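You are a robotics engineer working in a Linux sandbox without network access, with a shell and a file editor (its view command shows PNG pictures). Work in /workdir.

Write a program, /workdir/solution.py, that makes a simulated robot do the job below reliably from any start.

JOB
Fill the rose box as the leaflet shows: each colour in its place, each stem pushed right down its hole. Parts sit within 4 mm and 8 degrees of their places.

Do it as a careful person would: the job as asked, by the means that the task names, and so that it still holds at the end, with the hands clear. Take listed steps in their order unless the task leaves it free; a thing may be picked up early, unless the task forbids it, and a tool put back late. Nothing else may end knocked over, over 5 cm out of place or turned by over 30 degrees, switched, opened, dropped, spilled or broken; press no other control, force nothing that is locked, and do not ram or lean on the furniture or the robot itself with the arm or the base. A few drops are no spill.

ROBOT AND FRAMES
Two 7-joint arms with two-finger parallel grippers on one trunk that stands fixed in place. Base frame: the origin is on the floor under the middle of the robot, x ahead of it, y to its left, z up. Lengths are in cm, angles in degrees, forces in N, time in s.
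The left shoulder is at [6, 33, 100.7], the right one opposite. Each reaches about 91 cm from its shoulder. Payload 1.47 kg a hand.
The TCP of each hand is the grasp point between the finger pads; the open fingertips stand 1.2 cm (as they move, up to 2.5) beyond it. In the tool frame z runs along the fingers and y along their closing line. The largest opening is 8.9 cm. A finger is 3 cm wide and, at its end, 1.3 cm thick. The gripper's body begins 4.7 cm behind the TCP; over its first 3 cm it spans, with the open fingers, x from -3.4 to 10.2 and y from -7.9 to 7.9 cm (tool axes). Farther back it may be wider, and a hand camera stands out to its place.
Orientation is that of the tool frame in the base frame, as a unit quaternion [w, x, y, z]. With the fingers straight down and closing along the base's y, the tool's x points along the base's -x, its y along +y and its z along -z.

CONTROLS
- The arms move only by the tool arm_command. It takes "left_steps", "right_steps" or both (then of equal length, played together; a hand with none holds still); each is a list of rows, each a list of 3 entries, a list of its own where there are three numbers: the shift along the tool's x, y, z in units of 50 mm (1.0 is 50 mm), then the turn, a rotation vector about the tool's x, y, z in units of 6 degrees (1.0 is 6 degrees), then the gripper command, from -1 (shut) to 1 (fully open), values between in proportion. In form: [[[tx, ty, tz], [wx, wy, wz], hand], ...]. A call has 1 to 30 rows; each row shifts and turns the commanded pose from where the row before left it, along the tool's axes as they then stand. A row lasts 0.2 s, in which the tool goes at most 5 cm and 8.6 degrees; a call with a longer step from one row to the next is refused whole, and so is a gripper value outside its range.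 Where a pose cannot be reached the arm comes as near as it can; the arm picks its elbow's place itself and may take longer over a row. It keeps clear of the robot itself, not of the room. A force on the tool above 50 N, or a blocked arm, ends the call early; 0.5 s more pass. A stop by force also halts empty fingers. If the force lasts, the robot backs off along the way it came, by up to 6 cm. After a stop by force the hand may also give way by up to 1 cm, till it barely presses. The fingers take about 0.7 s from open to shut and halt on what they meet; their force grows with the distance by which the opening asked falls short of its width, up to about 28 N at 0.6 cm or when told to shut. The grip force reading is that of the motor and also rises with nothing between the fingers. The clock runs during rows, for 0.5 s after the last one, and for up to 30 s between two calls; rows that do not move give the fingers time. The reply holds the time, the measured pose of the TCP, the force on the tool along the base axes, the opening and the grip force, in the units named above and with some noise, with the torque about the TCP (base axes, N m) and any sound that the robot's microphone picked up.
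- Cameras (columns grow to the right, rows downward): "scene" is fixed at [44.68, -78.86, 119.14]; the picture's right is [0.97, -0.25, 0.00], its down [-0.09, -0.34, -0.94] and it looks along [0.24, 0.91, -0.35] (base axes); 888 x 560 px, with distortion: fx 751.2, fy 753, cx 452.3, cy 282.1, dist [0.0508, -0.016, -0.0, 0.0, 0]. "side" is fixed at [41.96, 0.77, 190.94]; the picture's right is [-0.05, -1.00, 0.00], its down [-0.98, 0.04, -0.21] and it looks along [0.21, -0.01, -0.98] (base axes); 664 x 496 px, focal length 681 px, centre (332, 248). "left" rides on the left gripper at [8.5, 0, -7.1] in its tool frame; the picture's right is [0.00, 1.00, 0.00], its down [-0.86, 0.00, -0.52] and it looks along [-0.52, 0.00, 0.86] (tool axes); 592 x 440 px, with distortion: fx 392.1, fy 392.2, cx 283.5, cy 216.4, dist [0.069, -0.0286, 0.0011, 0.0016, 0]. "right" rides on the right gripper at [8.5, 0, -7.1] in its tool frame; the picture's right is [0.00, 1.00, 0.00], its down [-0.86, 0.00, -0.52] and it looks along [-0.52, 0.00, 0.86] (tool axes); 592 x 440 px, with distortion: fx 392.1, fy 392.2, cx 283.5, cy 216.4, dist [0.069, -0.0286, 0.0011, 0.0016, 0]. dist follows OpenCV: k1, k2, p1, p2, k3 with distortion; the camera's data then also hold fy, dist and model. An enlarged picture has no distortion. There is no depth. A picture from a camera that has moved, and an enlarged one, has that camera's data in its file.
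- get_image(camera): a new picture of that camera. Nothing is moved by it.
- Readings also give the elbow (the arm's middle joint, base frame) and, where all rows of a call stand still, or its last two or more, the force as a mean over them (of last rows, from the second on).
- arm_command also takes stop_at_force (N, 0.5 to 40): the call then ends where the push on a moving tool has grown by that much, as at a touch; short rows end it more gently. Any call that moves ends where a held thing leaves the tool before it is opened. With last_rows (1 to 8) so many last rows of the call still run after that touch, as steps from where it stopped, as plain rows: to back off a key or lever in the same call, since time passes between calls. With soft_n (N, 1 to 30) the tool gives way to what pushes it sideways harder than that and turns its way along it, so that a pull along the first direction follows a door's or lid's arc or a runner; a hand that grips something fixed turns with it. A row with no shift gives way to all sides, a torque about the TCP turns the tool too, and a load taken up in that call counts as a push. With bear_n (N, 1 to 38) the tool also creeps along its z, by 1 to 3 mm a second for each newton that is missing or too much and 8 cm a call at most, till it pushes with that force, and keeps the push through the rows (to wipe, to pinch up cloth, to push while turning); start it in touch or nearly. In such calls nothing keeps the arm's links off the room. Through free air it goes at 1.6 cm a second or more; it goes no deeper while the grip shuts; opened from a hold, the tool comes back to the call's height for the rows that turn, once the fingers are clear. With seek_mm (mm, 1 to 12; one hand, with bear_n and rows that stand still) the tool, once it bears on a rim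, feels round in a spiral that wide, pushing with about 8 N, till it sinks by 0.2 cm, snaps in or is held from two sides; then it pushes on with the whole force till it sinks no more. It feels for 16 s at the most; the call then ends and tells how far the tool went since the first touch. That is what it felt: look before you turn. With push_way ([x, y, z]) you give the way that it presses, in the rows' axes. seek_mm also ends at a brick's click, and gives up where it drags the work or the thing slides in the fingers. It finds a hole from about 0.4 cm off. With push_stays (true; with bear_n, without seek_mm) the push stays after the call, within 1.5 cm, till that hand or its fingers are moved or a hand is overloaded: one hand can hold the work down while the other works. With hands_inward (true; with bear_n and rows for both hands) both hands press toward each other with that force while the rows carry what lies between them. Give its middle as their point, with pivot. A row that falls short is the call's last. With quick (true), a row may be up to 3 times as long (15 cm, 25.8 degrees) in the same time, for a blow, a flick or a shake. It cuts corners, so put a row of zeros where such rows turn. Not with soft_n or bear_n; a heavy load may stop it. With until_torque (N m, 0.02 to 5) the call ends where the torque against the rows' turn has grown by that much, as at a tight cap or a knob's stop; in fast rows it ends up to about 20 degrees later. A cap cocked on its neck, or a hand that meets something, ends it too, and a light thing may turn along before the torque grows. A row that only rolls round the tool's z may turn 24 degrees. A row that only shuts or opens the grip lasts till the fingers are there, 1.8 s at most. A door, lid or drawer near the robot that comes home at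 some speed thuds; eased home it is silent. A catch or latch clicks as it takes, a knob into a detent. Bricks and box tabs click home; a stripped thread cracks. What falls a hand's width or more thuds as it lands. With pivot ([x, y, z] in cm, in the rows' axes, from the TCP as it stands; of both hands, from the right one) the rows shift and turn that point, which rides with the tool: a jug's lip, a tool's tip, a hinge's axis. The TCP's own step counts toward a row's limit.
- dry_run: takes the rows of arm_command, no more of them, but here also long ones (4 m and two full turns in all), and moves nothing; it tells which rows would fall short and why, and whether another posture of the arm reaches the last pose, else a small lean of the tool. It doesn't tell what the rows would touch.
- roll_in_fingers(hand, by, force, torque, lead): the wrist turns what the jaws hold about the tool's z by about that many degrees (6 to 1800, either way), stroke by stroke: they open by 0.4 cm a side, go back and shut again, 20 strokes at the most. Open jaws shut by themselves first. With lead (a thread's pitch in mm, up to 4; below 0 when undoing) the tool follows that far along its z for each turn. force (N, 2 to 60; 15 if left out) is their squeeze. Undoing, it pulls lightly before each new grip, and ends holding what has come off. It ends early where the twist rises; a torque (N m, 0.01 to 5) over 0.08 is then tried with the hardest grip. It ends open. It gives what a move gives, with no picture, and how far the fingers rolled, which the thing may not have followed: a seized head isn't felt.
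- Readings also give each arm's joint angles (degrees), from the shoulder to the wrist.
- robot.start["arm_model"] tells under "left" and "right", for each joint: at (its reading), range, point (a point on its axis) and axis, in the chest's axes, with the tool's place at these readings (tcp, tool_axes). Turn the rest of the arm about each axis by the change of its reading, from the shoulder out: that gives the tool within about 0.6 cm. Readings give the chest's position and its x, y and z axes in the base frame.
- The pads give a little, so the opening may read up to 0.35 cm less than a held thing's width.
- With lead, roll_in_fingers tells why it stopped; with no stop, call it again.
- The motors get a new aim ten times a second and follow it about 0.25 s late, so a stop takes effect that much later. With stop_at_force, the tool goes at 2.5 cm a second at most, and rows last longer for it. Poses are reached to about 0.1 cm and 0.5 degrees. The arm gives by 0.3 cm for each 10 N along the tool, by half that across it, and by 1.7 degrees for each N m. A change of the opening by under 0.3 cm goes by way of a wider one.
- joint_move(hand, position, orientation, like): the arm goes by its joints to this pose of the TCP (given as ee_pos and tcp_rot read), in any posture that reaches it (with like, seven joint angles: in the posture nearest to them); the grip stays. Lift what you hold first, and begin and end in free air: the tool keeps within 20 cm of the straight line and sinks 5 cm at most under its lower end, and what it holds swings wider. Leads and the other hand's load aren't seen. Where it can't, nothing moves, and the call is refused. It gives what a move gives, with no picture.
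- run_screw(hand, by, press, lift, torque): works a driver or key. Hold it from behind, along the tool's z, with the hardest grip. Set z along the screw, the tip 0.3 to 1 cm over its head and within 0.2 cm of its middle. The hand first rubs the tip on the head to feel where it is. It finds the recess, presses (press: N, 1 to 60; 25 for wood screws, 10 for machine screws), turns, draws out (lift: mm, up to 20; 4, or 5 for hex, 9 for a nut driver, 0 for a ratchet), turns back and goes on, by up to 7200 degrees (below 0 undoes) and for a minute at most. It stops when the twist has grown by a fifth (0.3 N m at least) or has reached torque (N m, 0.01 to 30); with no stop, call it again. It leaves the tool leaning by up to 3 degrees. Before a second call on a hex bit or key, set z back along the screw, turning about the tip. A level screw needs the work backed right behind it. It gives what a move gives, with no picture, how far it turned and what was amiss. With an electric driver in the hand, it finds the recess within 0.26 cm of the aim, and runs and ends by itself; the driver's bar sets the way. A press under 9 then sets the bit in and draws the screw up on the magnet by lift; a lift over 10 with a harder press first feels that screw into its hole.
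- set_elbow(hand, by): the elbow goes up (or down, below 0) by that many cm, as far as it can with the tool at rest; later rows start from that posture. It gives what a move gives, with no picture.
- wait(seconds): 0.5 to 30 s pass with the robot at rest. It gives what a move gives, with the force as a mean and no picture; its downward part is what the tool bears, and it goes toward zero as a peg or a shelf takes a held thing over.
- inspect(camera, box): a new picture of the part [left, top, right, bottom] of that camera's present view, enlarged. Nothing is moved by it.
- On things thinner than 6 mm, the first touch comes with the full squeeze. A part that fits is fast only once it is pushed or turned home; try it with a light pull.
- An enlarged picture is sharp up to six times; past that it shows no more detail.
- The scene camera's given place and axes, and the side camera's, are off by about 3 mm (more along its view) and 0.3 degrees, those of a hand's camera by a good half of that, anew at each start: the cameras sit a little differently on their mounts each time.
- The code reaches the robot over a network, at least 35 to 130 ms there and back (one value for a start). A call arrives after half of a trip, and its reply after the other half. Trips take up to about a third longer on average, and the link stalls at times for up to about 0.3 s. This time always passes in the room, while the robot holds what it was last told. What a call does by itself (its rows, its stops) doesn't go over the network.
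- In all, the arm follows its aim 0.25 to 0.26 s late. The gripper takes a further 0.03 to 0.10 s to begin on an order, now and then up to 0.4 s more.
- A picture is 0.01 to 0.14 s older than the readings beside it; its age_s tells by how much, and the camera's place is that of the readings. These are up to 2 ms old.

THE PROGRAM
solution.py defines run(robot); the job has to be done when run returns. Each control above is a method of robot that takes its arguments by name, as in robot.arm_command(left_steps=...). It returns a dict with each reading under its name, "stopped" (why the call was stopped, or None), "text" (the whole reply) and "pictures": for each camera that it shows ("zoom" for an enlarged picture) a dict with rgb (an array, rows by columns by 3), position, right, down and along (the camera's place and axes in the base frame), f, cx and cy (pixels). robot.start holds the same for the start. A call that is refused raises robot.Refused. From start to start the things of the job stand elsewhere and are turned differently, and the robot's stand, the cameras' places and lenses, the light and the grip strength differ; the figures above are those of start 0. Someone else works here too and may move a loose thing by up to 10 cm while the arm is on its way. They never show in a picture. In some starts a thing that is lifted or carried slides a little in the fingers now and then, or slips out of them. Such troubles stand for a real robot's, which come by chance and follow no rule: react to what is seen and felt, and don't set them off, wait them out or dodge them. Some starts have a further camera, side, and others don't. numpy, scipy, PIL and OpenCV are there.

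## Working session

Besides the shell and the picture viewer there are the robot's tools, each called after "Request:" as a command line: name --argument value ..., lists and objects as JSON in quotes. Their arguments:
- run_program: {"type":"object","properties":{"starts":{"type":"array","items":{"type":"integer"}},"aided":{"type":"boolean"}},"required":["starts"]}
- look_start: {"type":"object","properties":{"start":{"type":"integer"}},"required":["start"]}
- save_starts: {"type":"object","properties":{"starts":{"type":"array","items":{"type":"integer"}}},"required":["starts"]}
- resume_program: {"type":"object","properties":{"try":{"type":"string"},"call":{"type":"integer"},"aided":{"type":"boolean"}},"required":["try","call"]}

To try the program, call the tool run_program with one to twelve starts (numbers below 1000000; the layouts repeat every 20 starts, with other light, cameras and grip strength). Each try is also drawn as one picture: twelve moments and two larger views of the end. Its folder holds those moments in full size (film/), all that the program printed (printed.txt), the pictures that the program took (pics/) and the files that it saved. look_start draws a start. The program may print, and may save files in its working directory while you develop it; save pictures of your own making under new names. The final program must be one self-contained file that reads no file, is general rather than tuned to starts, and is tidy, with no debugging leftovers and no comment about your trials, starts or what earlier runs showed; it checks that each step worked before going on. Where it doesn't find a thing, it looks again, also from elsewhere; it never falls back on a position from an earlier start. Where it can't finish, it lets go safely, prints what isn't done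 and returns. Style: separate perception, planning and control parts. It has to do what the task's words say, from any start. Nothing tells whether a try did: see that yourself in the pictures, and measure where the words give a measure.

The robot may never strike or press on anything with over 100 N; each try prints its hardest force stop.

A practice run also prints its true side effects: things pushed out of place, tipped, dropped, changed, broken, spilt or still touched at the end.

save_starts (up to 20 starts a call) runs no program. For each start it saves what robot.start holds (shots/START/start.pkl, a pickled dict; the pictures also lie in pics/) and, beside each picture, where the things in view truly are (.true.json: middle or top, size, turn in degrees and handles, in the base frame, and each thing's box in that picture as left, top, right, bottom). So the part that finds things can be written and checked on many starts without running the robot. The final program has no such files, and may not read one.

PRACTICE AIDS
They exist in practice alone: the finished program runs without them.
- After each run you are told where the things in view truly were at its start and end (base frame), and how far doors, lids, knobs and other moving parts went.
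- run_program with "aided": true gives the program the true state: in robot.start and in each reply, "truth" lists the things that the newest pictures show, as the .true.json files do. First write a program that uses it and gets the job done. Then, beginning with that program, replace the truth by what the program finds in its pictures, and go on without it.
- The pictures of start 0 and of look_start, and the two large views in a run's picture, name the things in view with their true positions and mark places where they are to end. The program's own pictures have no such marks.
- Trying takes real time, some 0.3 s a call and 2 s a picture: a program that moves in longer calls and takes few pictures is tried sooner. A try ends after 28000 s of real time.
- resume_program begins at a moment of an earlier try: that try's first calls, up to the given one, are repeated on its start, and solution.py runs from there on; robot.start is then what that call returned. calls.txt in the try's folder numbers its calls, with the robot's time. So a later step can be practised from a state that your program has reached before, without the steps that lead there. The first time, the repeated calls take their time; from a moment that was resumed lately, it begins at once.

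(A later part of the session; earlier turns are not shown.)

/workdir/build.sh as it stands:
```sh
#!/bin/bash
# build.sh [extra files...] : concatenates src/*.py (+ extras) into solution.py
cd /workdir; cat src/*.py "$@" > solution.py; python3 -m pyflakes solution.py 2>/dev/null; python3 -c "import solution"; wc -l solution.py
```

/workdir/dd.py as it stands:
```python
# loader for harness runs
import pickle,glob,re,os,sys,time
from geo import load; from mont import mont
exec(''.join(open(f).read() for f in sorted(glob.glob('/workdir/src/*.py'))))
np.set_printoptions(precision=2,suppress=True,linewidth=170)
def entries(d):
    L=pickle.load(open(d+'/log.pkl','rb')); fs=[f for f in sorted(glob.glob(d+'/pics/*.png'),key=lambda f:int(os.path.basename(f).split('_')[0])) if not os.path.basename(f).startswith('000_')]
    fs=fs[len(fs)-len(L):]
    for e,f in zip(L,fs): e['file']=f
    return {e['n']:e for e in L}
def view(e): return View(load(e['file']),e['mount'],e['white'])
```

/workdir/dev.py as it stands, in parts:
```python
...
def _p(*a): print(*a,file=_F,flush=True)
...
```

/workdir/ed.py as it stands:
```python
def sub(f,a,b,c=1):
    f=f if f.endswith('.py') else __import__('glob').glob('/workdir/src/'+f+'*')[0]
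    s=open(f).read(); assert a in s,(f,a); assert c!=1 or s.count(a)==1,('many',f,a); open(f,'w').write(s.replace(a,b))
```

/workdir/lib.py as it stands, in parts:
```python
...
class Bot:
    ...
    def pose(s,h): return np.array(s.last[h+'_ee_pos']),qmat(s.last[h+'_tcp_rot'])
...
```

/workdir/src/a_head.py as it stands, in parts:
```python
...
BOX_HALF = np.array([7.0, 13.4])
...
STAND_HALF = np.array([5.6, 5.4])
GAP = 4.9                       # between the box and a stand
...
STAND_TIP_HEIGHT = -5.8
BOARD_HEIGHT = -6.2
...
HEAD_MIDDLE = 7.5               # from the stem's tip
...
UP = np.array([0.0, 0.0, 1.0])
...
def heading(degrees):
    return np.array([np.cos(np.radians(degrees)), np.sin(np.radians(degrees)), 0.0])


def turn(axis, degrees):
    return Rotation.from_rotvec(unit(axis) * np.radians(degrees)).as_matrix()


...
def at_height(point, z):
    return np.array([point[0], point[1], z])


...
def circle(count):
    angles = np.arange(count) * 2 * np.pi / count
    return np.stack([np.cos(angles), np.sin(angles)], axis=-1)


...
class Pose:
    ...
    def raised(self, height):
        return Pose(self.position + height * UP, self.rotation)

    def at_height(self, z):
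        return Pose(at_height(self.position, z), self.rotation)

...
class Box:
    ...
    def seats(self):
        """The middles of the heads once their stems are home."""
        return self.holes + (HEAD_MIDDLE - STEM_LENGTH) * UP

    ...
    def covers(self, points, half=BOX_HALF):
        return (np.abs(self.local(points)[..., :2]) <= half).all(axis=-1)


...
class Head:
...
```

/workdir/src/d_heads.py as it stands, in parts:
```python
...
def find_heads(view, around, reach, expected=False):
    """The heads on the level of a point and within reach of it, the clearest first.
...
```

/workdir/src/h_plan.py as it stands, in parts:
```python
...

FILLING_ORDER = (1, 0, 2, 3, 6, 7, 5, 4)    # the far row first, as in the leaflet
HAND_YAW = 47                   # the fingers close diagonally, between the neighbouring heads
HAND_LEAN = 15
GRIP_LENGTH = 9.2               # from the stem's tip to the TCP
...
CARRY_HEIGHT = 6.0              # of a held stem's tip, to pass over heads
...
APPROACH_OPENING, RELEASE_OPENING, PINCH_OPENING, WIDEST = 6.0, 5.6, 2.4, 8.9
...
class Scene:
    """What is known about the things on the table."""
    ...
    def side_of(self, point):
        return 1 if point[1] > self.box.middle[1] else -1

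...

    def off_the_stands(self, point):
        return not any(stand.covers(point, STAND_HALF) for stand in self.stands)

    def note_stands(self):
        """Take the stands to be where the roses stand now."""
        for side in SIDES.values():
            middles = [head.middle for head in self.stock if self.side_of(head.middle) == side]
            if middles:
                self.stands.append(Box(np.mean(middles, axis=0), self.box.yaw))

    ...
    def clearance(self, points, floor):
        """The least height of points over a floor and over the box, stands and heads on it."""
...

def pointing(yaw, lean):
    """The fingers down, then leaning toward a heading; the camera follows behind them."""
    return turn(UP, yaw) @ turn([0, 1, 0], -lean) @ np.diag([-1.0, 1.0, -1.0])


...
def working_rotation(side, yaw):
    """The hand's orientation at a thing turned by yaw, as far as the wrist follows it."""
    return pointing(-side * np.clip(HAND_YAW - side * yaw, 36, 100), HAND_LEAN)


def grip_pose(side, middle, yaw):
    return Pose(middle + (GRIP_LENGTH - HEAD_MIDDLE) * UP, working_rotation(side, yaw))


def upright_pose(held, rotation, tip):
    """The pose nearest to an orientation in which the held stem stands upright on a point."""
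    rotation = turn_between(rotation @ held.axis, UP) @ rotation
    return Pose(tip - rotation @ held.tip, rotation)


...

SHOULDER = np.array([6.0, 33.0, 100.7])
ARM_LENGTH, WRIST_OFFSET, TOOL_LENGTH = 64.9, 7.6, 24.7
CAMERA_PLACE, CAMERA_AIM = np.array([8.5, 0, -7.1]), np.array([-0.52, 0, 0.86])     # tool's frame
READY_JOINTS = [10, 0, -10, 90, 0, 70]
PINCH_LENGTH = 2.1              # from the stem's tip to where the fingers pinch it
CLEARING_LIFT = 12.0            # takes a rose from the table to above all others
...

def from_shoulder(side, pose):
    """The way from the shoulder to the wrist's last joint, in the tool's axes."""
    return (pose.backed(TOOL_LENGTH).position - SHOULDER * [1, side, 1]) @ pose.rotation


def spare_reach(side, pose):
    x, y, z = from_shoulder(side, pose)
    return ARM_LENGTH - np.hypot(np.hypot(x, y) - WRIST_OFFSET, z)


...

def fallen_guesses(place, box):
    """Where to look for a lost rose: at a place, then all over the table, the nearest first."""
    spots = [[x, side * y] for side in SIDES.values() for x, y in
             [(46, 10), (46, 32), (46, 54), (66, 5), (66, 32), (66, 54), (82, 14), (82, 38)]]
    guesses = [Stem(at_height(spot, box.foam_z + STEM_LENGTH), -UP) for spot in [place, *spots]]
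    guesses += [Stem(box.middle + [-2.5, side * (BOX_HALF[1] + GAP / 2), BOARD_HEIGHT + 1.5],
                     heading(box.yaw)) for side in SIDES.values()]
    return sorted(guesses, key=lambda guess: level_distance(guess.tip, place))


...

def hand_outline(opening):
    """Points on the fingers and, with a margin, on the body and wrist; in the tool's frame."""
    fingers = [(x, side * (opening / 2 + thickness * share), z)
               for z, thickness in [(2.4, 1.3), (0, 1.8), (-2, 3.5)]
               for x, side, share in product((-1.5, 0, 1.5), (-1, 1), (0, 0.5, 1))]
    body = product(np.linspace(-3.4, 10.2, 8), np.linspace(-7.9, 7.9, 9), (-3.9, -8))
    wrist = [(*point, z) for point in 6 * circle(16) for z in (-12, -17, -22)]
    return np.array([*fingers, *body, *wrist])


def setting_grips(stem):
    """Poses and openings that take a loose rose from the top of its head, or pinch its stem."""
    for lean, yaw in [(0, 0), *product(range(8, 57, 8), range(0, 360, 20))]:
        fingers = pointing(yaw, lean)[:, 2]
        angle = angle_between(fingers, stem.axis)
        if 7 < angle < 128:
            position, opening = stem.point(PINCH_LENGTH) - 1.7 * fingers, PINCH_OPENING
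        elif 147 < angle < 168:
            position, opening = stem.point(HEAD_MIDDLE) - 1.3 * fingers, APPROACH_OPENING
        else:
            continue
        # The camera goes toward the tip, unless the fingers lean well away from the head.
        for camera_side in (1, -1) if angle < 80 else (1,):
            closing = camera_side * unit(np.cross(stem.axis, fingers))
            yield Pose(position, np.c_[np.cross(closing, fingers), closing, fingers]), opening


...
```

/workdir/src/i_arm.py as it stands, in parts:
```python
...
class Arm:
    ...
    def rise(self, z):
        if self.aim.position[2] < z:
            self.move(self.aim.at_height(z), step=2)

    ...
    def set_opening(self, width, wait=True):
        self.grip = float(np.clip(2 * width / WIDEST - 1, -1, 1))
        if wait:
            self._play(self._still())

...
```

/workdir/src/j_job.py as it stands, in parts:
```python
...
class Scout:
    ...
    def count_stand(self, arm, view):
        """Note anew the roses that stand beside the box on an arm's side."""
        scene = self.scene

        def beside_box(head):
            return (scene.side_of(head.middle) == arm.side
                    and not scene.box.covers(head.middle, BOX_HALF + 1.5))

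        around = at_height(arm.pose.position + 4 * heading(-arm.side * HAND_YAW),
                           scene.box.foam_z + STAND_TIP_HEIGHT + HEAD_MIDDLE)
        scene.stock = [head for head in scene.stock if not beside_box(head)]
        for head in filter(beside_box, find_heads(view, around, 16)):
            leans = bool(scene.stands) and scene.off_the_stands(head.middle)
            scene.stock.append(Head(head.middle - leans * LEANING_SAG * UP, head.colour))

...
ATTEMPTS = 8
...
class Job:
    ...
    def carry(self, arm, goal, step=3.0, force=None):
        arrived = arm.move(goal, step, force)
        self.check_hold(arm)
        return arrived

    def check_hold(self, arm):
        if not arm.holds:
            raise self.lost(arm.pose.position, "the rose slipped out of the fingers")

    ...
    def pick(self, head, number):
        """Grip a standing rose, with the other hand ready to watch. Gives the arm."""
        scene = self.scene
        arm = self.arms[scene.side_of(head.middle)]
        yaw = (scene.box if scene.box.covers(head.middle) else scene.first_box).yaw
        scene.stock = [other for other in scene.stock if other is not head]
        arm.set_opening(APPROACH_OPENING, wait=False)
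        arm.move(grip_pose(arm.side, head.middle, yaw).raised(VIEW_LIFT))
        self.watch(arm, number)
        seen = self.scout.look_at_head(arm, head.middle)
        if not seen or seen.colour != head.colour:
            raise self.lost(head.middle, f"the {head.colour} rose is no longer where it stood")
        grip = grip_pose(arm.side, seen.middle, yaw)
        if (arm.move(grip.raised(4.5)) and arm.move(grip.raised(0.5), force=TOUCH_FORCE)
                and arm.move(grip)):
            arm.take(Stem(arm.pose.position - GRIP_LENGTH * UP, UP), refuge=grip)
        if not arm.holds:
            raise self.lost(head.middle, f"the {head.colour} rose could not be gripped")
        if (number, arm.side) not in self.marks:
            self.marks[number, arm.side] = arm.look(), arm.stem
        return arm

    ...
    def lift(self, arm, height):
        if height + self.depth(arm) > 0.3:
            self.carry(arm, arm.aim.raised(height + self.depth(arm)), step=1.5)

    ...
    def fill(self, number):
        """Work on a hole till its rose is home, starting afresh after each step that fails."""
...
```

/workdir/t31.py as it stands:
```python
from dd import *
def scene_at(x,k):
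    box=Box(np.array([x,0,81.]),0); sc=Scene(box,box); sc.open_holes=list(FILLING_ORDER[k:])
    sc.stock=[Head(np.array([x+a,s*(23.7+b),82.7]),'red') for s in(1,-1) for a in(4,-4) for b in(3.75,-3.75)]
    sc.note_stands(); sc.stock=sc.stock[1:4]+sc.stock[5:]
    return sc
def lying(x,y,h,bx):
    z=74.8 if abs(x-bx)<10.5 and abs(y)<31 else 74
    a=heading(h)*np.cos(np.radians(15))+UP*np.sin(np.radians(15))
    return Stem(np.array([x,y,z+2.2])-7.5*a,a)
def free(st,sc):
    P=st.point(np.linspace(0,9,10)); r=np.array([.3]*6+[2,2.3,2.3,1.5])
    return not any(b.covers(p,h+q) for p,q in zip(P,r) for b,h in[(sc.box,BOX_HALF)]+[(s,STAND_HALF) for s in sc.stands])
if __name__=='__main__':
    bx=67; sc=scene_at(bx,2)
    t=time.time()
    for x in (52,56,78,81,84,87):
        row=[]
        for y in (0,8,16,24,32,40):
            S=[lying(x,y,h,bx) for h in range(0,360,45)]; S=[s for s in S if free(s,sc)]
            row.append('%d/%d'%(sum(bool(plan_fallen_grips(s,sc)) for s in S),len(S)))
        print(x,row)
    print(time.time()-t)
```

```bash
cd /workdir && awk '/> fill \[0\]/{c++} c==1' runs/031_start2/log.txt | grep -v -E "fit_box|joint" | awk '/   T /{k=$0; sub(/   T [0-9]+ /,"",k); if(k==p) next; p=k} {print}' | cut -c1-140 | sed -n 14,110p; grep -l slipped runs/0{0,1}*/printed.txt runs/025*/printed.txt 2>/dev/null
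```

```text
> carry_height [[62.03 27.57 75.2 ] [69.55  9.8  81.02]]
< carry_height 2.00
111 l arm_c 147.1 [62.05, 27.57, 92.2] F [0.2, 0.6, -0.1] op 4.49 28.1 j 132.7 
DROPPED
112 l arm_c 151.2 [69.61, 9.82, 92.18] F [-0.3, -0.2, 0.2] op 0.0 22.3 j 157.1 
<! bring_over Trouble('the rose slipped out of the fingers')
> free_hands []
113 l arm_c 153.3 [69.61, 9.84, 96.01] F [-0.1, -0.1, 0.0] op 0.0 23.0 j 156.8 
114 l arm_c 154.7 [69.63, 9.82, 96.0] F [-0.8, -1.0, -0.8] op 8.88 0.1 j 156.8 
115 r arm_c 155.7 [53.27, -6.83, 96.05] F [-0.2, 0.2, 0.8] op 8.83 0.1 j 128.9 
116 r arm_c 156.4 [53.25, -6.81, 96.02] F [0.0, -0.7, -0.3] op 8.83 0.0 j 128.8 
> recover [0]
> search_lost [[69.61  9.82 92.18] red]
> look_for_fallen [Stem[69.61  9.82 86.02][-0. -0.]z-1.00 red]
117 r arm_c 157.7 [53.16, -6.87, 99.95] F [-1.1, 0.7, -0.3] op 8.83 0.2 j 132.8 
119 l arm_c 160.7 [63.62, 13.77, 96.02] F [0.5, 0.6, 0.5] op 8.88 0.0 j 163.1 
   T 120 [('r', [67.4, 15.4, 78.9], -103.0, 26)]
121 l arm_c 162.2 [65.6, 17.85, 96.06] F [0.4, 0.1, -0.2] op 8.88 0.1 j 132.2 
123 l arm_c 163.4 [71.69, 15.65, 95.89] F [0.6, -1.2, -0.9] op 8.88 0.2 j 140.1 
   ~ find_fallen [[View#120 View#122 View#124]] -> None
> count_all []
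125 l arm_c 166.4 [65.52, 7.53, 96.99] F [-0.1, 0.2, 0.9] op 8.88 0.1 j 161.3 
127 l arm_c 168.4 [61.02, 26.16, 102.0] F [0.2, 0.1, -0.2] op 8.88 0.0 j 140.6 
   ~ find_heads [View#128] -> [pink[69.98 27.69 82.72] red[66.87 17.47 82.72] white[70.12 20.17 82.72]]
130 r arm_c 172.8 [65.51, -7.35, 96.99] F [-0.8, 0.5, -0.6] op 8.83 0.1 j 163.2 
132 r arm_c 174.8 [61.01, -25.99, 102.04] F [-0.1, 0.0, 0.5] op 8.83 0.0 j 142.0 
   ~ find_heads [View#133] -> [red[ 63.12 -27.67  82.72] pink[ 71.   -27.49  82.72] pink[ 70.79 -19.92  82.72] white[ 62.85 -20.06  82.72]]
> choose_rose [0]
< choose_rose red[66.87 17.47 81.82]
> pick [red[66.87 17.47 81.82] 0]
135 l arm_c 179.7 [66.93, 17.45, 92.52] F [0.1, -0.6, 0.7] op 6.02 0.1 j 148.1 
136 r arm_c 181.9 [53.25, -6.93, 94.47] F [-0.8, -0.4, -1.2] op 8.83 0.0 j 126.1 
   ~ find_heads [View#137] -> [red[67.36 16.9  81.82]]
138 l arm_c 183.2 [67.4, 16.91, 87.99] F [0.0, 0.0, 0.0] op 6.02 0.1 j 148.7 
139 l arm_c 184.8 [67.46, 16.9, 86.61] F [-0.5, -0.6, 1.0] op 6.02 0.3 j 149.9 FORCE
<! pick Trouble('the red rose could not be gripped')
> free_hands []
140 l arm_c 186.6 [67.41, 16.89, 95.98] F [0.4, 0.6, -0.3] op 6.02 0.1 j 148.9 
141 l arm_c 187.6 [67.42, 16.9, 95.98] F [-0.9, 0.9, 0.8] op 8.88 0.0 j 148.9 
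142 r arm_c 189.3 [53.2, -6.89, 96.0] F [0.2, -0.1, 0.8] op 8.83 0.1 j 128.1 
143 r arm_c 190.0 [53.21, -6.91, 95.99] F [-0.5, -0.3, 1.1] op 8.83 0.2 j 128.1 
> recover [0]
> search_lost [[66.87 17.47 81.82] red]
> look_for_fallen [Stem[66.87 17.47 86.02][-0. -0.]z-1.00 red]
144 r arm_c 191.2 [53.19, -7.04, 99.97] F [0.0, -0.8, 0.6] op 8.83 0.0 j 132.0 
146 l arm_c 194.6 [60.76, 21.53, 96.0] F [-0.4, 0.9, -0.1] op 8.88 0.0 j 151.5 
148 l arm_c 196.0 [62.76, 25.57, 96.03] F [-0.7, 0.3, -1.3] op 8.88 0.0 j 119.8 
150 l arm_c 197.4 [68.85, 23.46, 95.97] F [-1.3, 0.1, -0.2] op 8.88 0.0 j 134.8 
   ~ find_fallen [[View#147 View#149 View#151]] -> None
> count_all []
152 l arm_c 200.6 [65.59, 7.56, 97.1] F [-0.3, 0.4, -0.3] op 8.88 0.1 j 160.9 
154 l arm_c 202.7 [60.94, 26.17, 101.84] F [-0.5, -0.9, -0.1] op 8.88 0.1 j 140.3 
   ~ find_heads [View#155] -> [pink[70.   27.69 82.72] red[66.92 17.5  82.72] white[70.15 20.18 82.72]]
157 r arm_c 207.2 [65.5, -7.22, 97.01] F [-0.1, -0.5, 0.9] op 8.83 0.1 j 163.6 
159 r arm_c 209.2 [60.96, -25.89, 102.07] F [0.5, 0.0, 0.2] op 8.83 0.1 j 141.6 
   ~ find_heads [View#160] -> [red[ 63.21 -27.64  82.72] pink[ 71.12 -27.46  82.72] pink[ 70.89 -19.88  82.72] white[ 62.92 -20.    82.72]]
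> choose_rose [0]
< choose_rose red[66.92 17.5  81.82]
> pick [red[66.92 17.5  81.82] 0]
162 l arm_c 213.2 [67.01, 17.48, 92.46] F [-0.6, -0.1, -0.4] op 5.99 0.1 j 147.9 
163 r arm_c 215.4 [53.09, -6.97, 94.46] F [-0.7, 0.0, -0.2] op 8.83 0.0 j 126.4 
   ~ find_heads [View#164] -> [red[67.35 16.9  81.82]]
165 l arm_c 216.7 [67.32, 16.87, 87.97] F [-0.4, -0.6, 0.0] op 5.99 0.0 j 148.6 
166 l arm_c 218.4 [67.42, 16.87, 86.62] F [-0.5, -0.1, 1.1] op 5.99 0.0 j 148.6 FORCE
<! pick Trouble('the red rose could not be gripped')
> free_hands []
167 l arm_c 220.1 [67.37, 16.93, 96.09] F [-0.5, 0.6, -0.6] op 5.99 0.1 j 148.0 
168 l arm_c 221.1 [67.37, 16.93, 96.08] F [-0.5, -0.1, -0.5] op 8.87 0.0 j 148.0 
169 r arm_c 222.1 [53.14, -6.9, 95.96] F [-0.6, 0.3, 0.9] op 8.83 0.1 j 128.4 
170 r arm_c 222.8 [53.14, -6.89, 95.96] F [0.2, -0.3, -0.5] op 8.83 0.1 j 128.4 
> recover [0]
> search_lost [[66.92 17.5  81.82] red]
> look_for_fallen [Stem[66.92 17.5  86.02][-0. -0.]z-1.00 red]
171 r arm_c 224.2 [53.16, -6.86, 99.88] F [-0.5, 0.0, 0.3] op 8.83 0.0 j 132.4 
173 l arm_c 228.0 [60.96, 21.55, 96.01] F [-0.5, -0.5, -0.3] op 8.87 0.0 j 150.5 
175 l arm_c 229.4 [62.91, 25.47, 96.06] F [0.5, -0.1, -1.3] op 8.87 0.0 j 119.2 
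177 l arm_c 231.4 [68.95, 23.47, 96.0] F [-0.9, 0.4, -0.6] op 8.87 0.1 j 133.9 
   ~ find_fallen [[View#174 View#176 View#178]] -> None
> count_all []
179 l arm_c 234.7 [65.47, 7.57, 97.05] F [-0.9, -0.3, 0.4] op 8.87 0.1 j 160.1 
181 l arm_c 236.8 [61.0, 26.14, 102.0] F [-0.7, 1.0, 0.2] op 8.87 0.1 j 140.0 
   ~ find_heads [View#182] -> [pink[70.02 27.68 82.72] red[66.95 17.48 82.72] white[70.18 20.17 82.72]]
184 r arm_c 241.2 [65.49, -7.36, 97.02] F [-0.3, -0.1, 0.8] op 8.83 0.0 j 163.2 
186 r arm_c 243.1 [61.01, -25.82, 102.2] F [0.5, 0.1, 0.3] op 8.83 0.0 j 142.0 
   ~ find_heads [View#187] -> [pink[ 70.88 -19.89  82.72] red[ 63.21 -27.63  82.72] pink[ 71.1  -27.46  82.72] white[ 62.9  -20.03  82.72]]
> choose_rose [0]
< choose_rose red[66.95 17.48 81.82]
> pick [red[66.95 17.48 81.82] 0]
189 l arm_c 247.2 [67.01, 17.37, 92.4] F [-0.1, -0.4, 0.2] op 6.01 0.1 j 147.3 
190 r arm_c 250.1 [53.18, -6.98, 94.55] F [-0.6, -0.3, 0.6] op 8.83 0.0 j 126.9 
   ~ find_heads [View#191] -> [red[67.34 16.93 81.82]]
192 l arm_c 251.4 [67.31, 16.86, 87.98] F [-0.6, -0.1, 0.3] op 6.01 0.1 j 147.7 
193 l arm_c 253.1 [67.39, 16.88, 86.6] F [-0.6, -0.3, 0.3] op 6.01 0.0 j 148.7 FORCE
<! pick Trouble('the red rose could not be gripped')
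> free_hands []
194 l arm_c 254.8 [67.33, 16.97, 96.07] F [-1.0, -0.8, 0.0] op 6.01 0.1 j 148.0 
195 l arm_c 256.0 [67.35, 17.03, 96.04] F [0.8, 0.3, 0.1] op 8.87 0.0 j 147.6 
runs/011_start24/printed.txt
runs/011_start28/printed.txt
runs/015_start2/printed.txt
runs/015_start6/printed.txt
runs/016_start3/printed.txt
runs/016_start6/printed.txt
runs/016_start9/printed.txt
runs/025_start36/printed.txt
```

```bash
cd /workdir && for d in runs/023_* runs/024_* runs/031_*; do echo "== $d: $(tr '\n' ' ' < $d/printed.txt | sed 's/Hole [0-9]: the rose slipped out of the fingers.//g' | cut -c1-10)"; awk '/DROPPED/{c=1;n=0} c&&/   T /{print "  ",$0; c=0} c&&/> choose_rose/{print "   upright"; c=0}' $d/log.txt | cut -c1-150; done; awk '/> fill \[0\]/{c++} c>=1' runs/031_start2/log.txt | grep -E "^   T |> fill|> pick|FORCE" | awk '/   T /{k=$0; sub(/   T [0-9]+ /,"",k); if(k==p) next; p=k} {print}' | grep -B3 "   T " | cut -c1-130
```

```text
== runs/023_start11: drop 8 car
      T 146 [('r', [67.3, -15.5, 78.9], -95.0, 26)]
   upright
   upright
== runs/023_start4: drop 2 car
      T 41 [('p', [75.3, 15.0, 79.3], -77.0, 180)]
      T 279 [('p', [75.3, 15.0, 79.3], -77.0, 180)]
   upright
== runs/023_start6: drop 1 lif
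   upright
      T 135 [('p', [68.8, -15.2, 78.9], -98.0, 26)]
== runs/023_start9: drop 1 lif
   upright
      T 136 [('p', [82.7, -57.6, 75.8], 38.0, 83)]
      T 598 [('p', [82.7, -57.6, 75.8], 38.0, 83)]
== runs/024_start11: drop 8 [  
      T 148 [('r', [83.0, -16.9, 79.0], -14.0, 142)]
      T 225 [('w', [56.8, 13.1, 79.0], -79.0, 142)]
      T 305 [('p', [61.8, 15.4, 4.5], -86.0, 180)]
== runs/024_start2: drop 1 [ 1
      T 63 [('r', [65.3, 15.8, 76.6], -99.0, 83)]
      T 152 [('p', [56.4, -15.8, 79.3], -149.0, 180), ('r', [65.3, 15.8, 76.6], -99.0, 83)]
      T 322 [('w', [72.0, 17.6, 76.6], -61.0, 83), ('r', [64.6, 15.5, 76.2], -106.0, 76)]
== runs/024_start6: drop 1 [-1
      T 64 [('r', [60.8, 17.6, 77.6], -110.0, 99)]
      T 193 [('p', [85.8, -23.7, 75.8], 97.0, 83), ('r', [60.9, 17.6, 77.5], -106.0, 98)]
      T 270 [('p', [65.9, -16.3, 76.6], -101.0, 83), ('r', [60.9, 17.6, 77.5], -104.0, 97)]
== runs/031_start14: drop 4 lif
      T 105 [('p', [66.3, -15.3, 79.3], -169.0, 180)]
      T 220 [('r', [77.4, -14.8, 79.0], -55.0, 142)]
== runs/031_start17: drop 1 lif
      T 62 [('r', [7.0, -34.1, 1.8], 29.0, 83)]
      T 252 [('r', [7.0, -34.1, 1.8], 29.0, 83)]
== runs/031_start2: drop 2 car
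      T 40 [('p', [71.1, 2.8, 85.5], 149.0, 179)]
      T 120 [('r', [67.4, 15.4, 78.9], -103.0, 26)]
== runs/031_start21: drop 3 car
      T 85 [('w', [69.6, -15.0, 76.6], -103.0, 83)]
      T 194 [('p', [68.7, -8.2, 85.5], 170.0, 180), ('w', [69.6, -15.2, 76.6], -103.0, 83)]
== runs/031_start5: drop 3 hov
   upright
      T 198 [('w', [63.5, 3.1, 85.2], 98.0, 142)]
== runs/031_start9: drop 2 lif
   upright
      T 150 [('p', [85.0, -18.1, 78.2], -118.0, 142)]
> fill [0]
> pick [red[62.13 27.47 82.72] 0]
   T 120 [('r', [67.4, 15.4, 78.9], -103.0, 26)]
--
193 l arm_c 253.1 [67.39, 16.88, 86.6] F [-0.6, -0.3, 0.3] op 6.01 0.0 j 148.7 FORCE
> pick [red[66.93 17.49 81.82] 0]
230 l arm_c 301.8 [67.37, 16.92, 86.61] F [-1.0, 0.4, 1.4] op 6.0 0.3 j 147.9 FORCE
   T 238 [('r', [67.4, 15.4, 78.9], -102.0, 26)]
--
341 l arm_c 455.1 [67.44, 16.98, 86.6] F [-0.3, -0.1, 0.5] op 6.03 0.0 j 148.0 FORCE
> fill [2]
> pick [white[ 62.94 -19.92  82.72] 2]
   T 357 [('w', [70.0, -3.2, 87.7], -99.0, 5), ('r', [67.4, 15.4, 78.9], -102.0, 26)]
   T 366 [('r', [67.4, 15.4, 78.9], -102.0, 26)]
--
391 r arm_c 513.4 [70.05, -9.5, 85.24] F [-0.2, -1.2, 1.5] op 4.48 28.1 j 154.2 FORCE
> fill [6]
> pick [pink[ 71.15 -27.42  82.72] 6]
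   T 413 [('r', [67.4, 15.4, 78.9], -102.0, 27)]
414 r arm_c 540.3 [63.44, -3.39, 85.23] F [0.3, 1.7, 1.6] op 4.47 27.9 j 162.7 FORCE
   T 415 [('r', [67.5, 15.4, 78.9], -102.0, 27)]
> fill [7]
> pick [red[ 63.22 -27.59  82.72] 7]
454 r arm_c 592.8 [63.57, -9.59, 85.27] F [0.3, 0.8, 1.7] op 4.49 27.5 j 153.7 FORCE
   T 455 [('r', [67.5, 15.4, 78.8], -102.0, 27)]
> fill [5]
> pick [white[70.19 20.13 82.72] 5]
   T 466 [('r', [67.8, 15.5, 78.8], -102.0, 29)]
   T 470 [('r', [69.9, 16.0, 76.6], -76.0, 83)]
```

```bash
cd /workdir && for d in runs/011_start24 runs/011_start28 runs/025_start36; do echo == $d; cat $d/printed.txt | head -8; done; grep -n -E "^   T |> fill|> pick|<! |FORCE|> recover" runs/031_start21/log.txt | awk '/   T /{k=$0; sub(/.*   T [0-9]+ /,"",k); if(k==p) next; p=k} {print}' | cut -c1-140 | sed -n 6,36p; grep -E "^   T |DROPPED|> fill" runs/031_start17/log.txt | awk '/   T /{k=$0; sub(/.*   T [0-9]+ /,"",k); if(k==p) next; p=k} {print}' | head -20
```

```text
== runs/011_start24

    if self.sight_stem(arm, grasp, number) and self.insert(arm, grasp, number):
                                               ~~~~~~~~~~~^^^^^^^^^^^^^^^^^^^^
  File "solution.py", line 1006, in g
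    try: r=f(self,*a,**k)
           ~^^^^^^^^^^^^^
  File "solution.py", line 937, in insert
    self.carry(arm, self.tip_pose(arm, grasp, number, -2), 0.5, TOUCH_FORCE)
== runs/011_start28
 grasp, number)
    ~~~~~~~~~~^^^^^^^^^^^^^^^^^^^^
  File "solution.py", line 945, in place
    self.bring_over(arm, grasp, number)
    ~~~~~~~~~~~~~~~^^^^^^^^^^^^^^^^^^^^
  File "solution.py", line 1006, in g
    try: r=f(self,*a,**k)
           ~^^^^^^^^^^^^^
== runs/025_start36
Hole 3: the white rose is no longer where it stood.
Hole 3: the rose slipped out of the fingers.
The box is filled.
98:63 l arm_c 78.4 [72.84, 9.89, 85.11] F [0.3, 1.1, 2.4] op 4.51 26.0 j 155.6 FORCE
108:> fill [2]
111:> pick [white[ 65.58 -19.54  82.69] 2]
126:<! bring_over Trouble('the rose slipped out of the fingers')
132:> recover [2]
138:   T 85 [('w', [69.6, -15.0, 76.6], -103.0, 83)]
153:> pick_fallen [Stem[ 65.4  -14.24  75.7 ][ 54.1 -10.4]z0.28 <function setting_grips at 0x7efed301e0c0>]
155:> pick_fallen [Stem[ 65.4  -14.24  75.7 ][ 54.1 -10.4]z0.28 <function crosswise_grips at 0x7efed301e160>]
156:<! bring_closer Trouble("the fallen rose is out of the fingers' reach")
157:<! recover Trouble("the fallen rose is out of the fingers' reach")
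176:> pick [white[ 87.54 -15.21  81.79] 2]
182:<! pick Trouble('the white rose could not be gripped')
187:> recover [2]
230:> pick_fallen [Stem[ 65.39 -14.21  75.74][ 53.9 -11. ]z0.28 <function setting_grips at 0x7efed301e0c0>]
232:> pick_fallen [Stem[ 65.39 -14.21  75.74][ 53.9 -11. ]z0.28 <function crosswise_grips at 0x7efed301e160>]
233:<! bring_closer Trouble("the fallen rose is out of the fingers' reach")
234:<! recover Trouble("the fallen rose is out of the fingers' reach")
255:> pick [white[73.81 20.45 82.69] 2]
286:173 l arm_c 224.9 [72.92, -2.9, 85.27] F [-1.0, 0.2, 1.4] op 4.5 26.4 j 162.1 FORCE
298:> fill [3]
301:> pick [pink[ 73.65 -19.65  82.69] 3]
318:<! bring_over Trouble('the rose slipped out of the fingers')
323:> recover [3]
329:   T 194 [('p', [68.7, -8.2, 85.5], 170.0, 180), ('w', [69.6, -15.2, 76.6], -103.0, 83)]
331:   T 196 [('p', [68.7, -8.2, 85.5], 170.0, 180), ('w', [69.6, -14.8, 76.6], -103.0, 83)]
333:   T 198 [('p', [68.7, -8.2, 85.5], 170.0, 180), ('w', [69.6, -15.2, 76.6], -103.0, 83)]
336:   T 200 [('p', [68.7, -8.2, 85.5], 170.0, 180), ('w', [69.6, -14.9, 76.6], -103.0, 83)]
338:   T 202 [('p', [68.7, -8.2, 85.5], 170.0, 180), ('w', [69.6, -15.1, 76.6], -103.0, 83)]
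340:   T 204 [('p', [68.7, -8.2, 85.5], 170.0, 180), ('w', [69.5, -15.3, 76.6], -102.0, 83)]
344:> pick_fallen [Stem[68.71 -8.08 89.63][ 0.9 -1.3]z-1.00 <function setting_grips at 0x7efed301e0c0>]
376:   T 229 [('w', [69.6, -14.9, 76.6], -103.0, 83)]
> fill [1]
> fill [0]
DROPPED
   T 62 [('r', [7.0, -34.1, 1.8], 29.0, 83)]
> fill [2]
DROPPED
   T 275 [('w', [70.2, -3.9, 87.6], 41.0, 6), ('r', [7.0, -34.1, 1.8], 29.0, 83)]
   T 279 [('r', [7.0, -34.1, 1.8], 29.0, 83)]
> fill [3]
> fill [6]
> fill [7]
> fill [5]
> fill [4]
> fill [7]
```

```bash
cd /workdir && python3 - <<'E'
from ed import sub
sub('h_','''def grip_pose(side, middle, yaw):
    return Pose(middle + (GRIP_LENGTH - HEAD_MIDDLE) * UP, working_rotation(side, yaw))
''','''def hand_outline(opening):
    """Points on the fingers and, with a margin, on the body and wrist; in the tool's frame."""
    fingers = [(x, side * (opening / 2 + thickness * share), z)
               for z, thickness in [(2.4, 1.3), (0, 1.8), (-2, 3.5)]
               for x, side, share in product((-1.5, 0, 1.5), (-1, 1), (0, 0.5, 1))]
    body = product(np.linspace(-3.4, 10.2, 8), np.linspace(-7.9, 7.9, 9), (-3.9, -8))
    wrist = [(*point, z) for point in 6 * circle(16) for z in (-12, -17, -22)]
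    return np.array([*fingers, *body, *wrist])


def grip_pose(side, middle, scene):
    """The usual grip on a standing rose's head, turned further if something is in the way."""
    usual = working_rotation(side, (scene.box if scene.box.covers(middle) else scene.first_box).yaw)
    position = middle + (GRIP_LENGTH - HEAD_MIDDLE) * UP
    poses = [Pose(position, turn(UP, -side * more) @ usual) for more in range(0, 111, 10)]

    def room(pose):
        outline = position + hand_outline(APPROACH_OPENING) @ pose.rotation.T
        return min(scene.clearance(outline, -np.inf), 0, spare_reach(side, pose))

    return max(poses, key=lambda pose: round(room(pose)))
''')
s=open('src/h_plan.py').read()
i=s.rindex('def hand_outline'); j=s.index('def setting_grips')
s=s[:i]+s[j:]
# reach model belongs to the general planning now
i=s.index('def from_shoulder'); j=s.index('def fallen_guesses')
reach=s[i:j]; s=s[:i]+s[j:]
s=s.replace('def pointing(yaw, lean):',reach+'def pointing(yaw, lean):')
consts='''SHOULDER = np.array([6.0, 33.0, 100.7])
ARM_LENGTH, WRIST_OFFSET, TOOL_LENGTH = 64.9, 7.6, 24.7
CAMERA_PLACE, CAMERA_AIM = np.array([8.5, 0, -7.1]), np.array([-0.52, 0, 0.86])     # tool's frame
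READY_JOINTS = [10, 0, -10, 90, 0, 70]
'''
assert consts in s
s=s.replace(consts,'')
s=s.replace('FILLING_ORDER = (1, 0',consts+'\nFILLING_ORDER = (1, 0')
s=s.replace('''    def off_the_stands(self, point):''','''    def stock_place(self, side):
        """The point amid the heads in a stand, as the kit is laid out."""
        offset = [0, side * (BOX_HALF[1] + GAP + STAND_HALF[1]), STAND_TIP_HEIGHT + HEAD_MIDDLE]
        return self.first_box.middle + turn(UP, self.first_box.yaw) @ offset

    def off_the_stands(self, point):''')
open('src/h_plan.py','w').write(s)
sub('j_','''        around = at_height(arm.pose.position + 4 * heading(-arm.side * HAND_YAW),
                           scene.box.foam_z + STAND_TIP_HEIGHT + HEAD_MIDDLE)
''','')
sub('j_','find_heads(view, around, 16)','find_heads(view, scene.stock_place(arm.side), 14.5)')
sub('j_','''        yaw = (scene.box if scene.box.covers(head.middle) else scene.first_box).yaw
''','')
sub('j_','grip_pose(arm.side, head.middle, yaw)','grip_pose(arm.side, head.middle, scene)')
sub('j_','grip_pose(arm.side, seen.middle, yaw)','grip_pose(arm.side, seen.middle, scene)')
E
awk 'length>100' src/*.py
cat > t37.py <<'E'
from t31 import *
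def more(side,m,sc):
    p=grip_pose(side,np.array(m),sc); u=working_rotation(side,sc.box.yaw)
    o=p.position+hand_outline(6)@p.rotation.T
    return '%3d(%.1f,%.1f)'%(round(np.degrees(Rotation.from_matrix(p.rotation@u.T).magnitude())),sc.clearance(o,-np.inf),spare_reach(side,p))
for bx,yaw in((64.8,0),(70.5,-4),(70.5,4),(71.5,0)):
    box=Box(np.array([bx,0,81.]),yaw); R=turn(UP,yaw); sc=Scene(box,box)
    H=[Head(box.middle+R@[a,s*(23.7+b),1.7],'red') for s in(1,-1) for a in(4,-4) for b in(3.75,-3.75)]
    sc.stock=list(H); sc.note_stands(); out=[]
    for h in H:
        sc.stock=[o for o in H if o is not h]; out.append(more(sc.side_of(h.middle),h.middle,sc))
    print('stand',*out); out=[]
    for n in range(8):
        sc.open_holes=[n]; sc.stock=[]; out.append(more(sc.side_of(box.seats[n]),box.seats[n],sc))
    print('seat ',*out)
    sc.open_holes=[0,2,3,4,5,6,7]; sc.stock=[H[0],H[1]]
    for y in(16.9,14.9):
        print('lean',y,*[more(1,box.middle+R@[x,y,.8],sc) for x in(-5,-3,-1,0,1,7,8)])
E
python3 t37.py
```

```text
stand   0(1.5,13.6)   0(1.3,13.0)   0(1.9,21.5)   0(1.5,20.8)   0(1.5,13.6)   0(1.3,13.0)   0(1.9,21.5)   0(1.5,20.8)
seat    0(0.7,11.3)   0(1.1,9.0)   0(1.1,9.0)   0(0.7,11.3)  80(-0.2,9.5)  80(-0.2,7.4)  80(-0.2,7.4)  80(-0.2,9.5)
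lean 16.9   0(-0.2,21.3)  10(-0.2,18.7)  60(-0.2,11.6)  60(-0.2,10.6)  60(-0.2,9.6)  10(-0.2,8.9)  10(-0.2,7.9)
lean 14.9  20(-0.2,19.3)  40(-0.2,15.4)  40(-0.2,13.5)  40(-0.2,12.5)  40(-0.2,11.5)  40(0.4,5.7)  40(0.4,4.7)
stand   0(1.5,5.7)   0(1.3,5.7)   0(1.9,13.6)   0(1.5,13.6)   0(1.5,10.1)   0(1.3,9.0)   0(1.9,18.0)   0(1.5,16.8)
seat    0(0.7,4.9)   0(1.1,3.3)   0(1.1,4.3)   0(0.7,6.8)  80(-0.2,3.1)  80(-0.2,1.6)  80(-0.2,2.8)  80(-0.2,5.1)
lean 16.9   0(-0.2,14.4)  10(-0.2,11.6)  60(-0.2,4.3)  60(-0.2,3.4)  60(-0.2,2.4)  10(-0.2,1.7)  10(-0.2,0.7)
lean 14.9  20(-0.2,12.5)  40(-0.2,8.4)  40(-0.2,6.5)  40(-0.2,5.5)  40(-0.2,4.5)   0(-1.0,2.3)   0(-1.0,1.3)
stand   0(1.5,10.1)   0(1.3,9.0)   0(1.9,18.0)   0(1.5,16.8)   0(1.5,5.7)   0(1.3,5.7)   0(1.9,13.6)   0(1.5,13.6)
seat    0(0.7,6.8)   0(1.1,4.3)   0(1.1,3.3)   0(0.7,4.9)  80(-0.2,5.1)  80(-0.2,2.8)  80(-0.2,1.6)  80(-0.2,3.1)
lean 16.9   0(-0.2,17.0)  10(-0.2,14.5)  60(-0.2,7.6)  60(-0.2,6.6)  60(-0.2,5.6)  10(-0.2,4.8)  10(-0.2,3.9)
lean 14.9  20(-0.2,15.1)  40(-0.2,11.3)  40(-0.2,9.3)  40(-0.2,8.4)  40(-0.2,7.4)  40(0.4,1.6)  40(0.4,0.6)
stand   0(1.5,6.9)   0(1.3,6.4)   0(1.9,14.8)   0(1.5,14.2)   0(1.5,6.9)   0(1.3,6.4)   0(1.9,14.8)   0(1.5,14.2)
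seat    0(0.7,4.9)   0(1.1,2.9)   0(1.1,2.9)   0(0.7,4.9)  80(-0.2,3.2)  80(-0.2,1.3)  80(-0.2,1.3)  80(-0.2,3.2)
lean 16.9   0(-0.2,14.8)  10(-0.2,12.1)  60(-0.2,5.0)  60(-0.2,4.0)  60(-0.2,3.0)  10(-0.2,2.3)  10(-0.2,1.3)
lean 14.9  20(-0.2,12.8)  40(-0.2,8.9)  40(-0.2,6.9)  40(-0.2,5.9)  40(-0.2,5.0)   0(-1.0,2.7)   0(-1.0,1.7)
```

```bash
cd /workdir && python3 - <<'E'
s=open('src/h_plan.py').read()
i=s.index('def grip_pose'); j=s.index('def upright_pose')
s=s[:i]+'''def grip_pose(side, middle, scene):
    """The usual grip on a standing rose's head, turned further if something is in the way."""
    position = middle + (GRIP_LENGTH - HEAD_MIDDLE) * UP
    if scene.box.covers(middle):
        return Pose(position, working_rotation(side, scene.box.yaw))
    usual = working_rotation(side, scene.first_box.yaw)
    poses = [Pose(position, turn(UP, -side * more) @ usual) for more in range(0, 111, 10)]

    def room(pose):
        outline = position + hand_outline(APPROACH_OPENING) @ pose.rotation.T
        return round(min(scene.clearance(outline, -np.inf), spare_reach(side, pose), 0))

    return max(poses, key=room)


'''+s[j:]
open('src/h_plan.py','w').write(s)
E
cat > x9.py <<'E'

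# roses deliberately left leaning in the gap
_D={'rng':None,'todo':{1,0,2}}
_bring=Job.bring_over
def _bring2(self,arm,number):
    if _D['rng'] is None: _D['rng']=np.random.default_rng(int(abs(arm.robot.start['left_ee_pos'][0])*1000)+SEED)
    if number in _D['todo']:
        _D['todo'].discard(number); r=_D['rng']; b=self.scene.box
        self.lift(arm,CARRY_HEIGHT)
        way=r.choice([1,1,-1]); x=r.uniform(-3,3)
        tip=b.middle+turn(UP,b.yaw)@[x,arm.side*(15.85-way*1.0),CARRY_HEIGHT]
        p=upright_pose(arm.held,pointing(-arm.side*90+b.yaw,15),tip)
        rot=turn(heading(b.yaw),-arm.side*way*7)@p.rotation
        p=Pose(tip-rot@arm.held.tip,rot); self.carry(arm,p)
        self.carry(arm,p.raised(-CARRY_HEIGHT+BOARD_HEIGHT+1.2),force=4)
        arm.set_opening(6); arm.rise(98); arm.set_opening(0); _p('DROPPED'); print('drop',number+1,round(x,1),way); self.check_hold(arm)
    _bring(self,arm,number)
Job.bring_over=_bring2
def _all(self):
    for number in (1,0,2):
        if not self.fill(number): break
        self.scene.open_holes.remove(number)
Job.fill_all=_all
SEED=0; ATTEMPTS=5
E
./build.sh dev.py x9.py; awk 'length>100' src/*.py
```

```text
1693 solution.py
```

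Request:
run_program --starts '[2,9,16,7]' --aided true

```text
start 2: the program ran to its end; ended at 546 s after 401 calls; force stops 0; side effects: roses on the floor; picture: runs/032_start2/film.png
truly, at the start (base frame, cm): rose box middle [66.6, 0.0, 78.3], turned -89.0 degrees; red rose middle [63.1, -27.6, 79.7], turned -89.0 degrees; pink rose middle [62.2, 19.9, 79.7], turned -89.0 degrees; white rose middle [70.2, 20.1, 79.7], turned -89.0 degrees; pink rose middle [71.0, -19.9, 79.7], turned -89.0 degrees; pink rose middle [70.0, 27.6, 79.7], turned -89.0 degrees; white rose middle [63.0, -20.1, 79.7], turned -89.0 degrees; pink rose middle [71.1, -27.4, 79.7], turned -89.0 degrees; red rose middle [62.0, 27.4, 79.7], turned -89.0 degrees
truly, at the end (base frame, cm): rose box middle [66.6, 0.0, 78.3], turned -89.0 degrees; red rose middle [69.7, 9.7, 80.5], turned -89.0 degrees; pink rose middle [54.1, 14.8, 1.8], turned -104.0 degrees; white rose middle [70.2, 20.2, 79.7], turned -90.0 degrees; pink rose middle [71.0, -19.9, 79.7], turned -90.0 degrees; pink rose middle [69.8, 3.3, 80.5], turned -89.0 degrees; white rose middle [69.8, -3.1, 80.5], turned -5.0 degrees; pink rose middle [71.1, -27.4, 79.7], turned -89.0 degrees; red rose middle [65.7, 15.3, 76.6], turned 120.0 degrees; flower stand middle [66.1, 23.7, 77.5], turned -89.0 degrees; flower stand middle [67.0, -23.7, 77.5], turned -89.0 degrees; rose box project board middle [66.6, 0.0, 74.4], turned -89.0 degrees
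drop 2 -1.6 -1
Hole 2: the rose slipped out of the fingers.
drop 1 1.0 1
Hole 1: the rose slipped out of the fingers.
Hole 1: the fallen rose is out of the fingers' reach.
drop 3 -0.1 -1
Hole 3: the rose slipped out of the fingers.
Hole 3: the fallen rose could not be gripped.
Hole 3: the fallen rose could not be gripped.
Not done: holes 4, 5, 6, 7, 8

start 9: the program ran to its end; ended at 590 s after 441 calls; force stops 0; side effects: roses on the floor; picture: runs/032_start9/film.png
truly, at the start (base frame, cm): rose box middle [70.5, 0.1, 78.3], turned -94.0 degrees; red rose middle [64.8, -27.1, 79.7], turned -94.0 degrees; pink rose middle [67.8, 20.3, 79.7], turned -94.0 degrees; white rose middle [75.8, 19.8, 79.7], turned -94.0 degrees; pink rose middle [73.2, -20.2, 79.7], turned -94.0 degrees; pink rose middle [76.3, 27.2, 79.7], turned -94.0 degrees; white rose middle [65.2, -19.6, 79.7], turned -94.0 degrees; pink rose middle [72.7, -27.6, 79.7], turned -94.0 degrees; red rose middle [68.3, 27.8, 79.7], turned -94.0 degrees; flower stand middle [72.0, 23.8, 77.5], turned -94.0 degrees
truly, at the end (base frame, cm): rose box middle [70.6, 0.1, 78.3], turned -94.0 degrees; red rose middle [64.8, -27.1, 79.7], turned -94.0 degrees; pink rose middle [23.9, 30.0, 1.8], turned -42.0 degrees; white rose middle [75.8, 19.8, 79.7], turned -94.0 degrees; pink rose middle [73.3, -20.2, 79.7], turned -94.0 degrees; pink rose middle [74.0, 3.0, 80.5], turned -94.0 degrees; white rose middle [73.6, -3.4, 80.5], turned -57.0 degrees; pink rose middle [72.7, -27.6, 79.7], turned -94.0 degrees; red rose middle [74.5, 9.4, 80.5], turned -95.0 degrees; flower stand middle [69.0, -23.6, 77.5], turned -94.0 degrees; flower stand middle [72.1, 23.8, 77.5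], turned -94.0 degrees
drop 2 2.0 1
Hole 2: the rose slipped out of the fingers.
Hole 2: the stem did not find its hole.
drop 1 1.3 -1
Hole 1: the rose slipped out of the fingers.
drop 3 1.6 -1
Hole 3: the rose slipped out of the fingers.
Not done: holes 4, 5, 6, 7, 8

start 16: the program ran to its end; ended at 354 s after 239 calls; force stops 0; side effects: none; picture: runs/032_start16/film.png
truly, at the start (base frame, cm): rose box middle [65.4, -0.7, 78.3], turned -93.0 degrees; red rose middle [60.0, -28.0, 79.7], turned -93.0 degrees; pink rose middle [62.5, 19.4, 79.7], turned -93.0 degrees; white rose middle [70.5, 19.0, 79.7], turned -93.0 degrees; pink rose middle [68.3, -20.9, 79.7], turned -93.0 degrees; pink rose middle [70.8, 26.5, 79.7], turned -93.0 degrees; white rose middle [60.4, -20.5, 79.7], turned -93.0 degrees; pink rose middle [68.0, -28.4, 79.7], turned -93.0 degrees; red rose middle [62.9, 26.9, 79.7], turned -93.0 degrees
truly, at the end (base frame, cm): rose box middle [65.7, -0.6, 78.3], turned -92.0 degrees; red rose middle [69.3, 8.9, 80.5], turned -92.0 degrees; pink rose middle [69.1, 2.4, 80.5], turned -91.0 degrees; white rose middle [70.5, 19.1, 79.7], turned -95.0 degrees; pink rose middle [68.4, -20.9, 79.7], turned -93.0 degrees; pink rose middle [70.8, 26.5, 79.7], turned -93.0 degrees; white rose middle [68.8, -3.9, 80.5], turned -91.0 degrees; pink rose middle [67.9, -28.4, 79.7], turned -93.0 degrees; red rose middle [66.0, 14.3, 76.6], turned -152.0 degrees; flower stand middle [64.2, -24.4, 77.5], turned -93.0 degrees; flower stand middle [66.6, 23.0, 77.5], turned -93.0 degrees; rose box project board middle [65.4, -0.7, 74.4], turned -93.0 degrees
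drop 2 -0.0 1
Hole 2: the rose slipped out of the fingers.
drop 1 1.1 1
Hole 1: the rose slipped out of the fingers.
Hole 1: the fallen rose is out of the fingers' reach.
drop 3 0.3 -1
Hole 3: the rose slipped out of the fingers.
Not done: holes 4, 5, 6, 7, 8

start 7: the program ran to its end; ended at 365 s after 287 calls; force stops 0; side effects: none; picture: runs/032_start7/film.png
truly, at the start (base frame, cm): rose box middle [67.9, -0.2, 78.3], turned -86.0 degrees; red rose middle [65.8, -27.9, 79.7], turned -86.0 degrees; pink rose middle [62.6, 19.5, 79.7], turned -86.0 degrees; white rose middle [70.6, 20.0, 79.7], turned -86.0 degrees; pink rose middle [73.3, -19.9, 79.7], turned -86.0 degrees; pink rose middle [70.1, 27.5, 79.7], turned -86.0 degrees; white rose middle [65.3, -20.4, 79.7], turned -86.0 degrees; pink rose middle [73.8, -27.4, 79.7], turned -86.0 degrees; red rose middle [62.1, 27.0, 79.7], turned -86.0 degrees; flower stand middle [66.3, 23.5, 77.5], turned -86.0 degrees; rose box project board middle [67.9, -0.2, 74.4], turned -86.0 degrees
truly, at the end (base frame, cm): rose box middle [68.0, -0.2, 78.3], turned -86.0 degrees; red rose middle [70.6, 9.6, 80.5], turned -86.0 degrees; pink rose middle [66.4, 15.2, 76.6], turned -78.0 degrees; white rose middle [71.4, -3.1, 80.5], turned -55.0 degrees; pink rose middle [73.3, -19.9, 79.7], turned -86.0 degrees; pink rose middle [71.0, 3.2, 80.5], turned -86.0 degrees; white rose middle [67.1, -15.2, 76.6], turned -100.0 degrees; pink rose middle [73.8, -27.4, 79.7], turned -86.0 degrees; red rose middle [83.7, 13.3, 75.8], turned -109.0 degrees; flower stand middle [66.3, 23.5, 77.5], turned -86.0 degrees; flower stand middle [69.5, -23.9, 77.5], turned -86.0 degrees
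drop 2 -2.2 1
Hole 2: the rose slipped out of the fingers.
Hole 2: the stem did not find its hole.
Hole 2: the fallen rose is out of the fingers' reach.
drop 1 2.2 -1
Hole 1: the rose slipped out of the fingers.
Hole 1: the fallen rose is out of the fingers' reach.
drop 3 -3.0 1
Hole 3: the rose slipped out of the fingers.
Hole 3: the fallen rose is out of the fingers' reach.
Not done: holes 4, 5, 6, 7, 8
```

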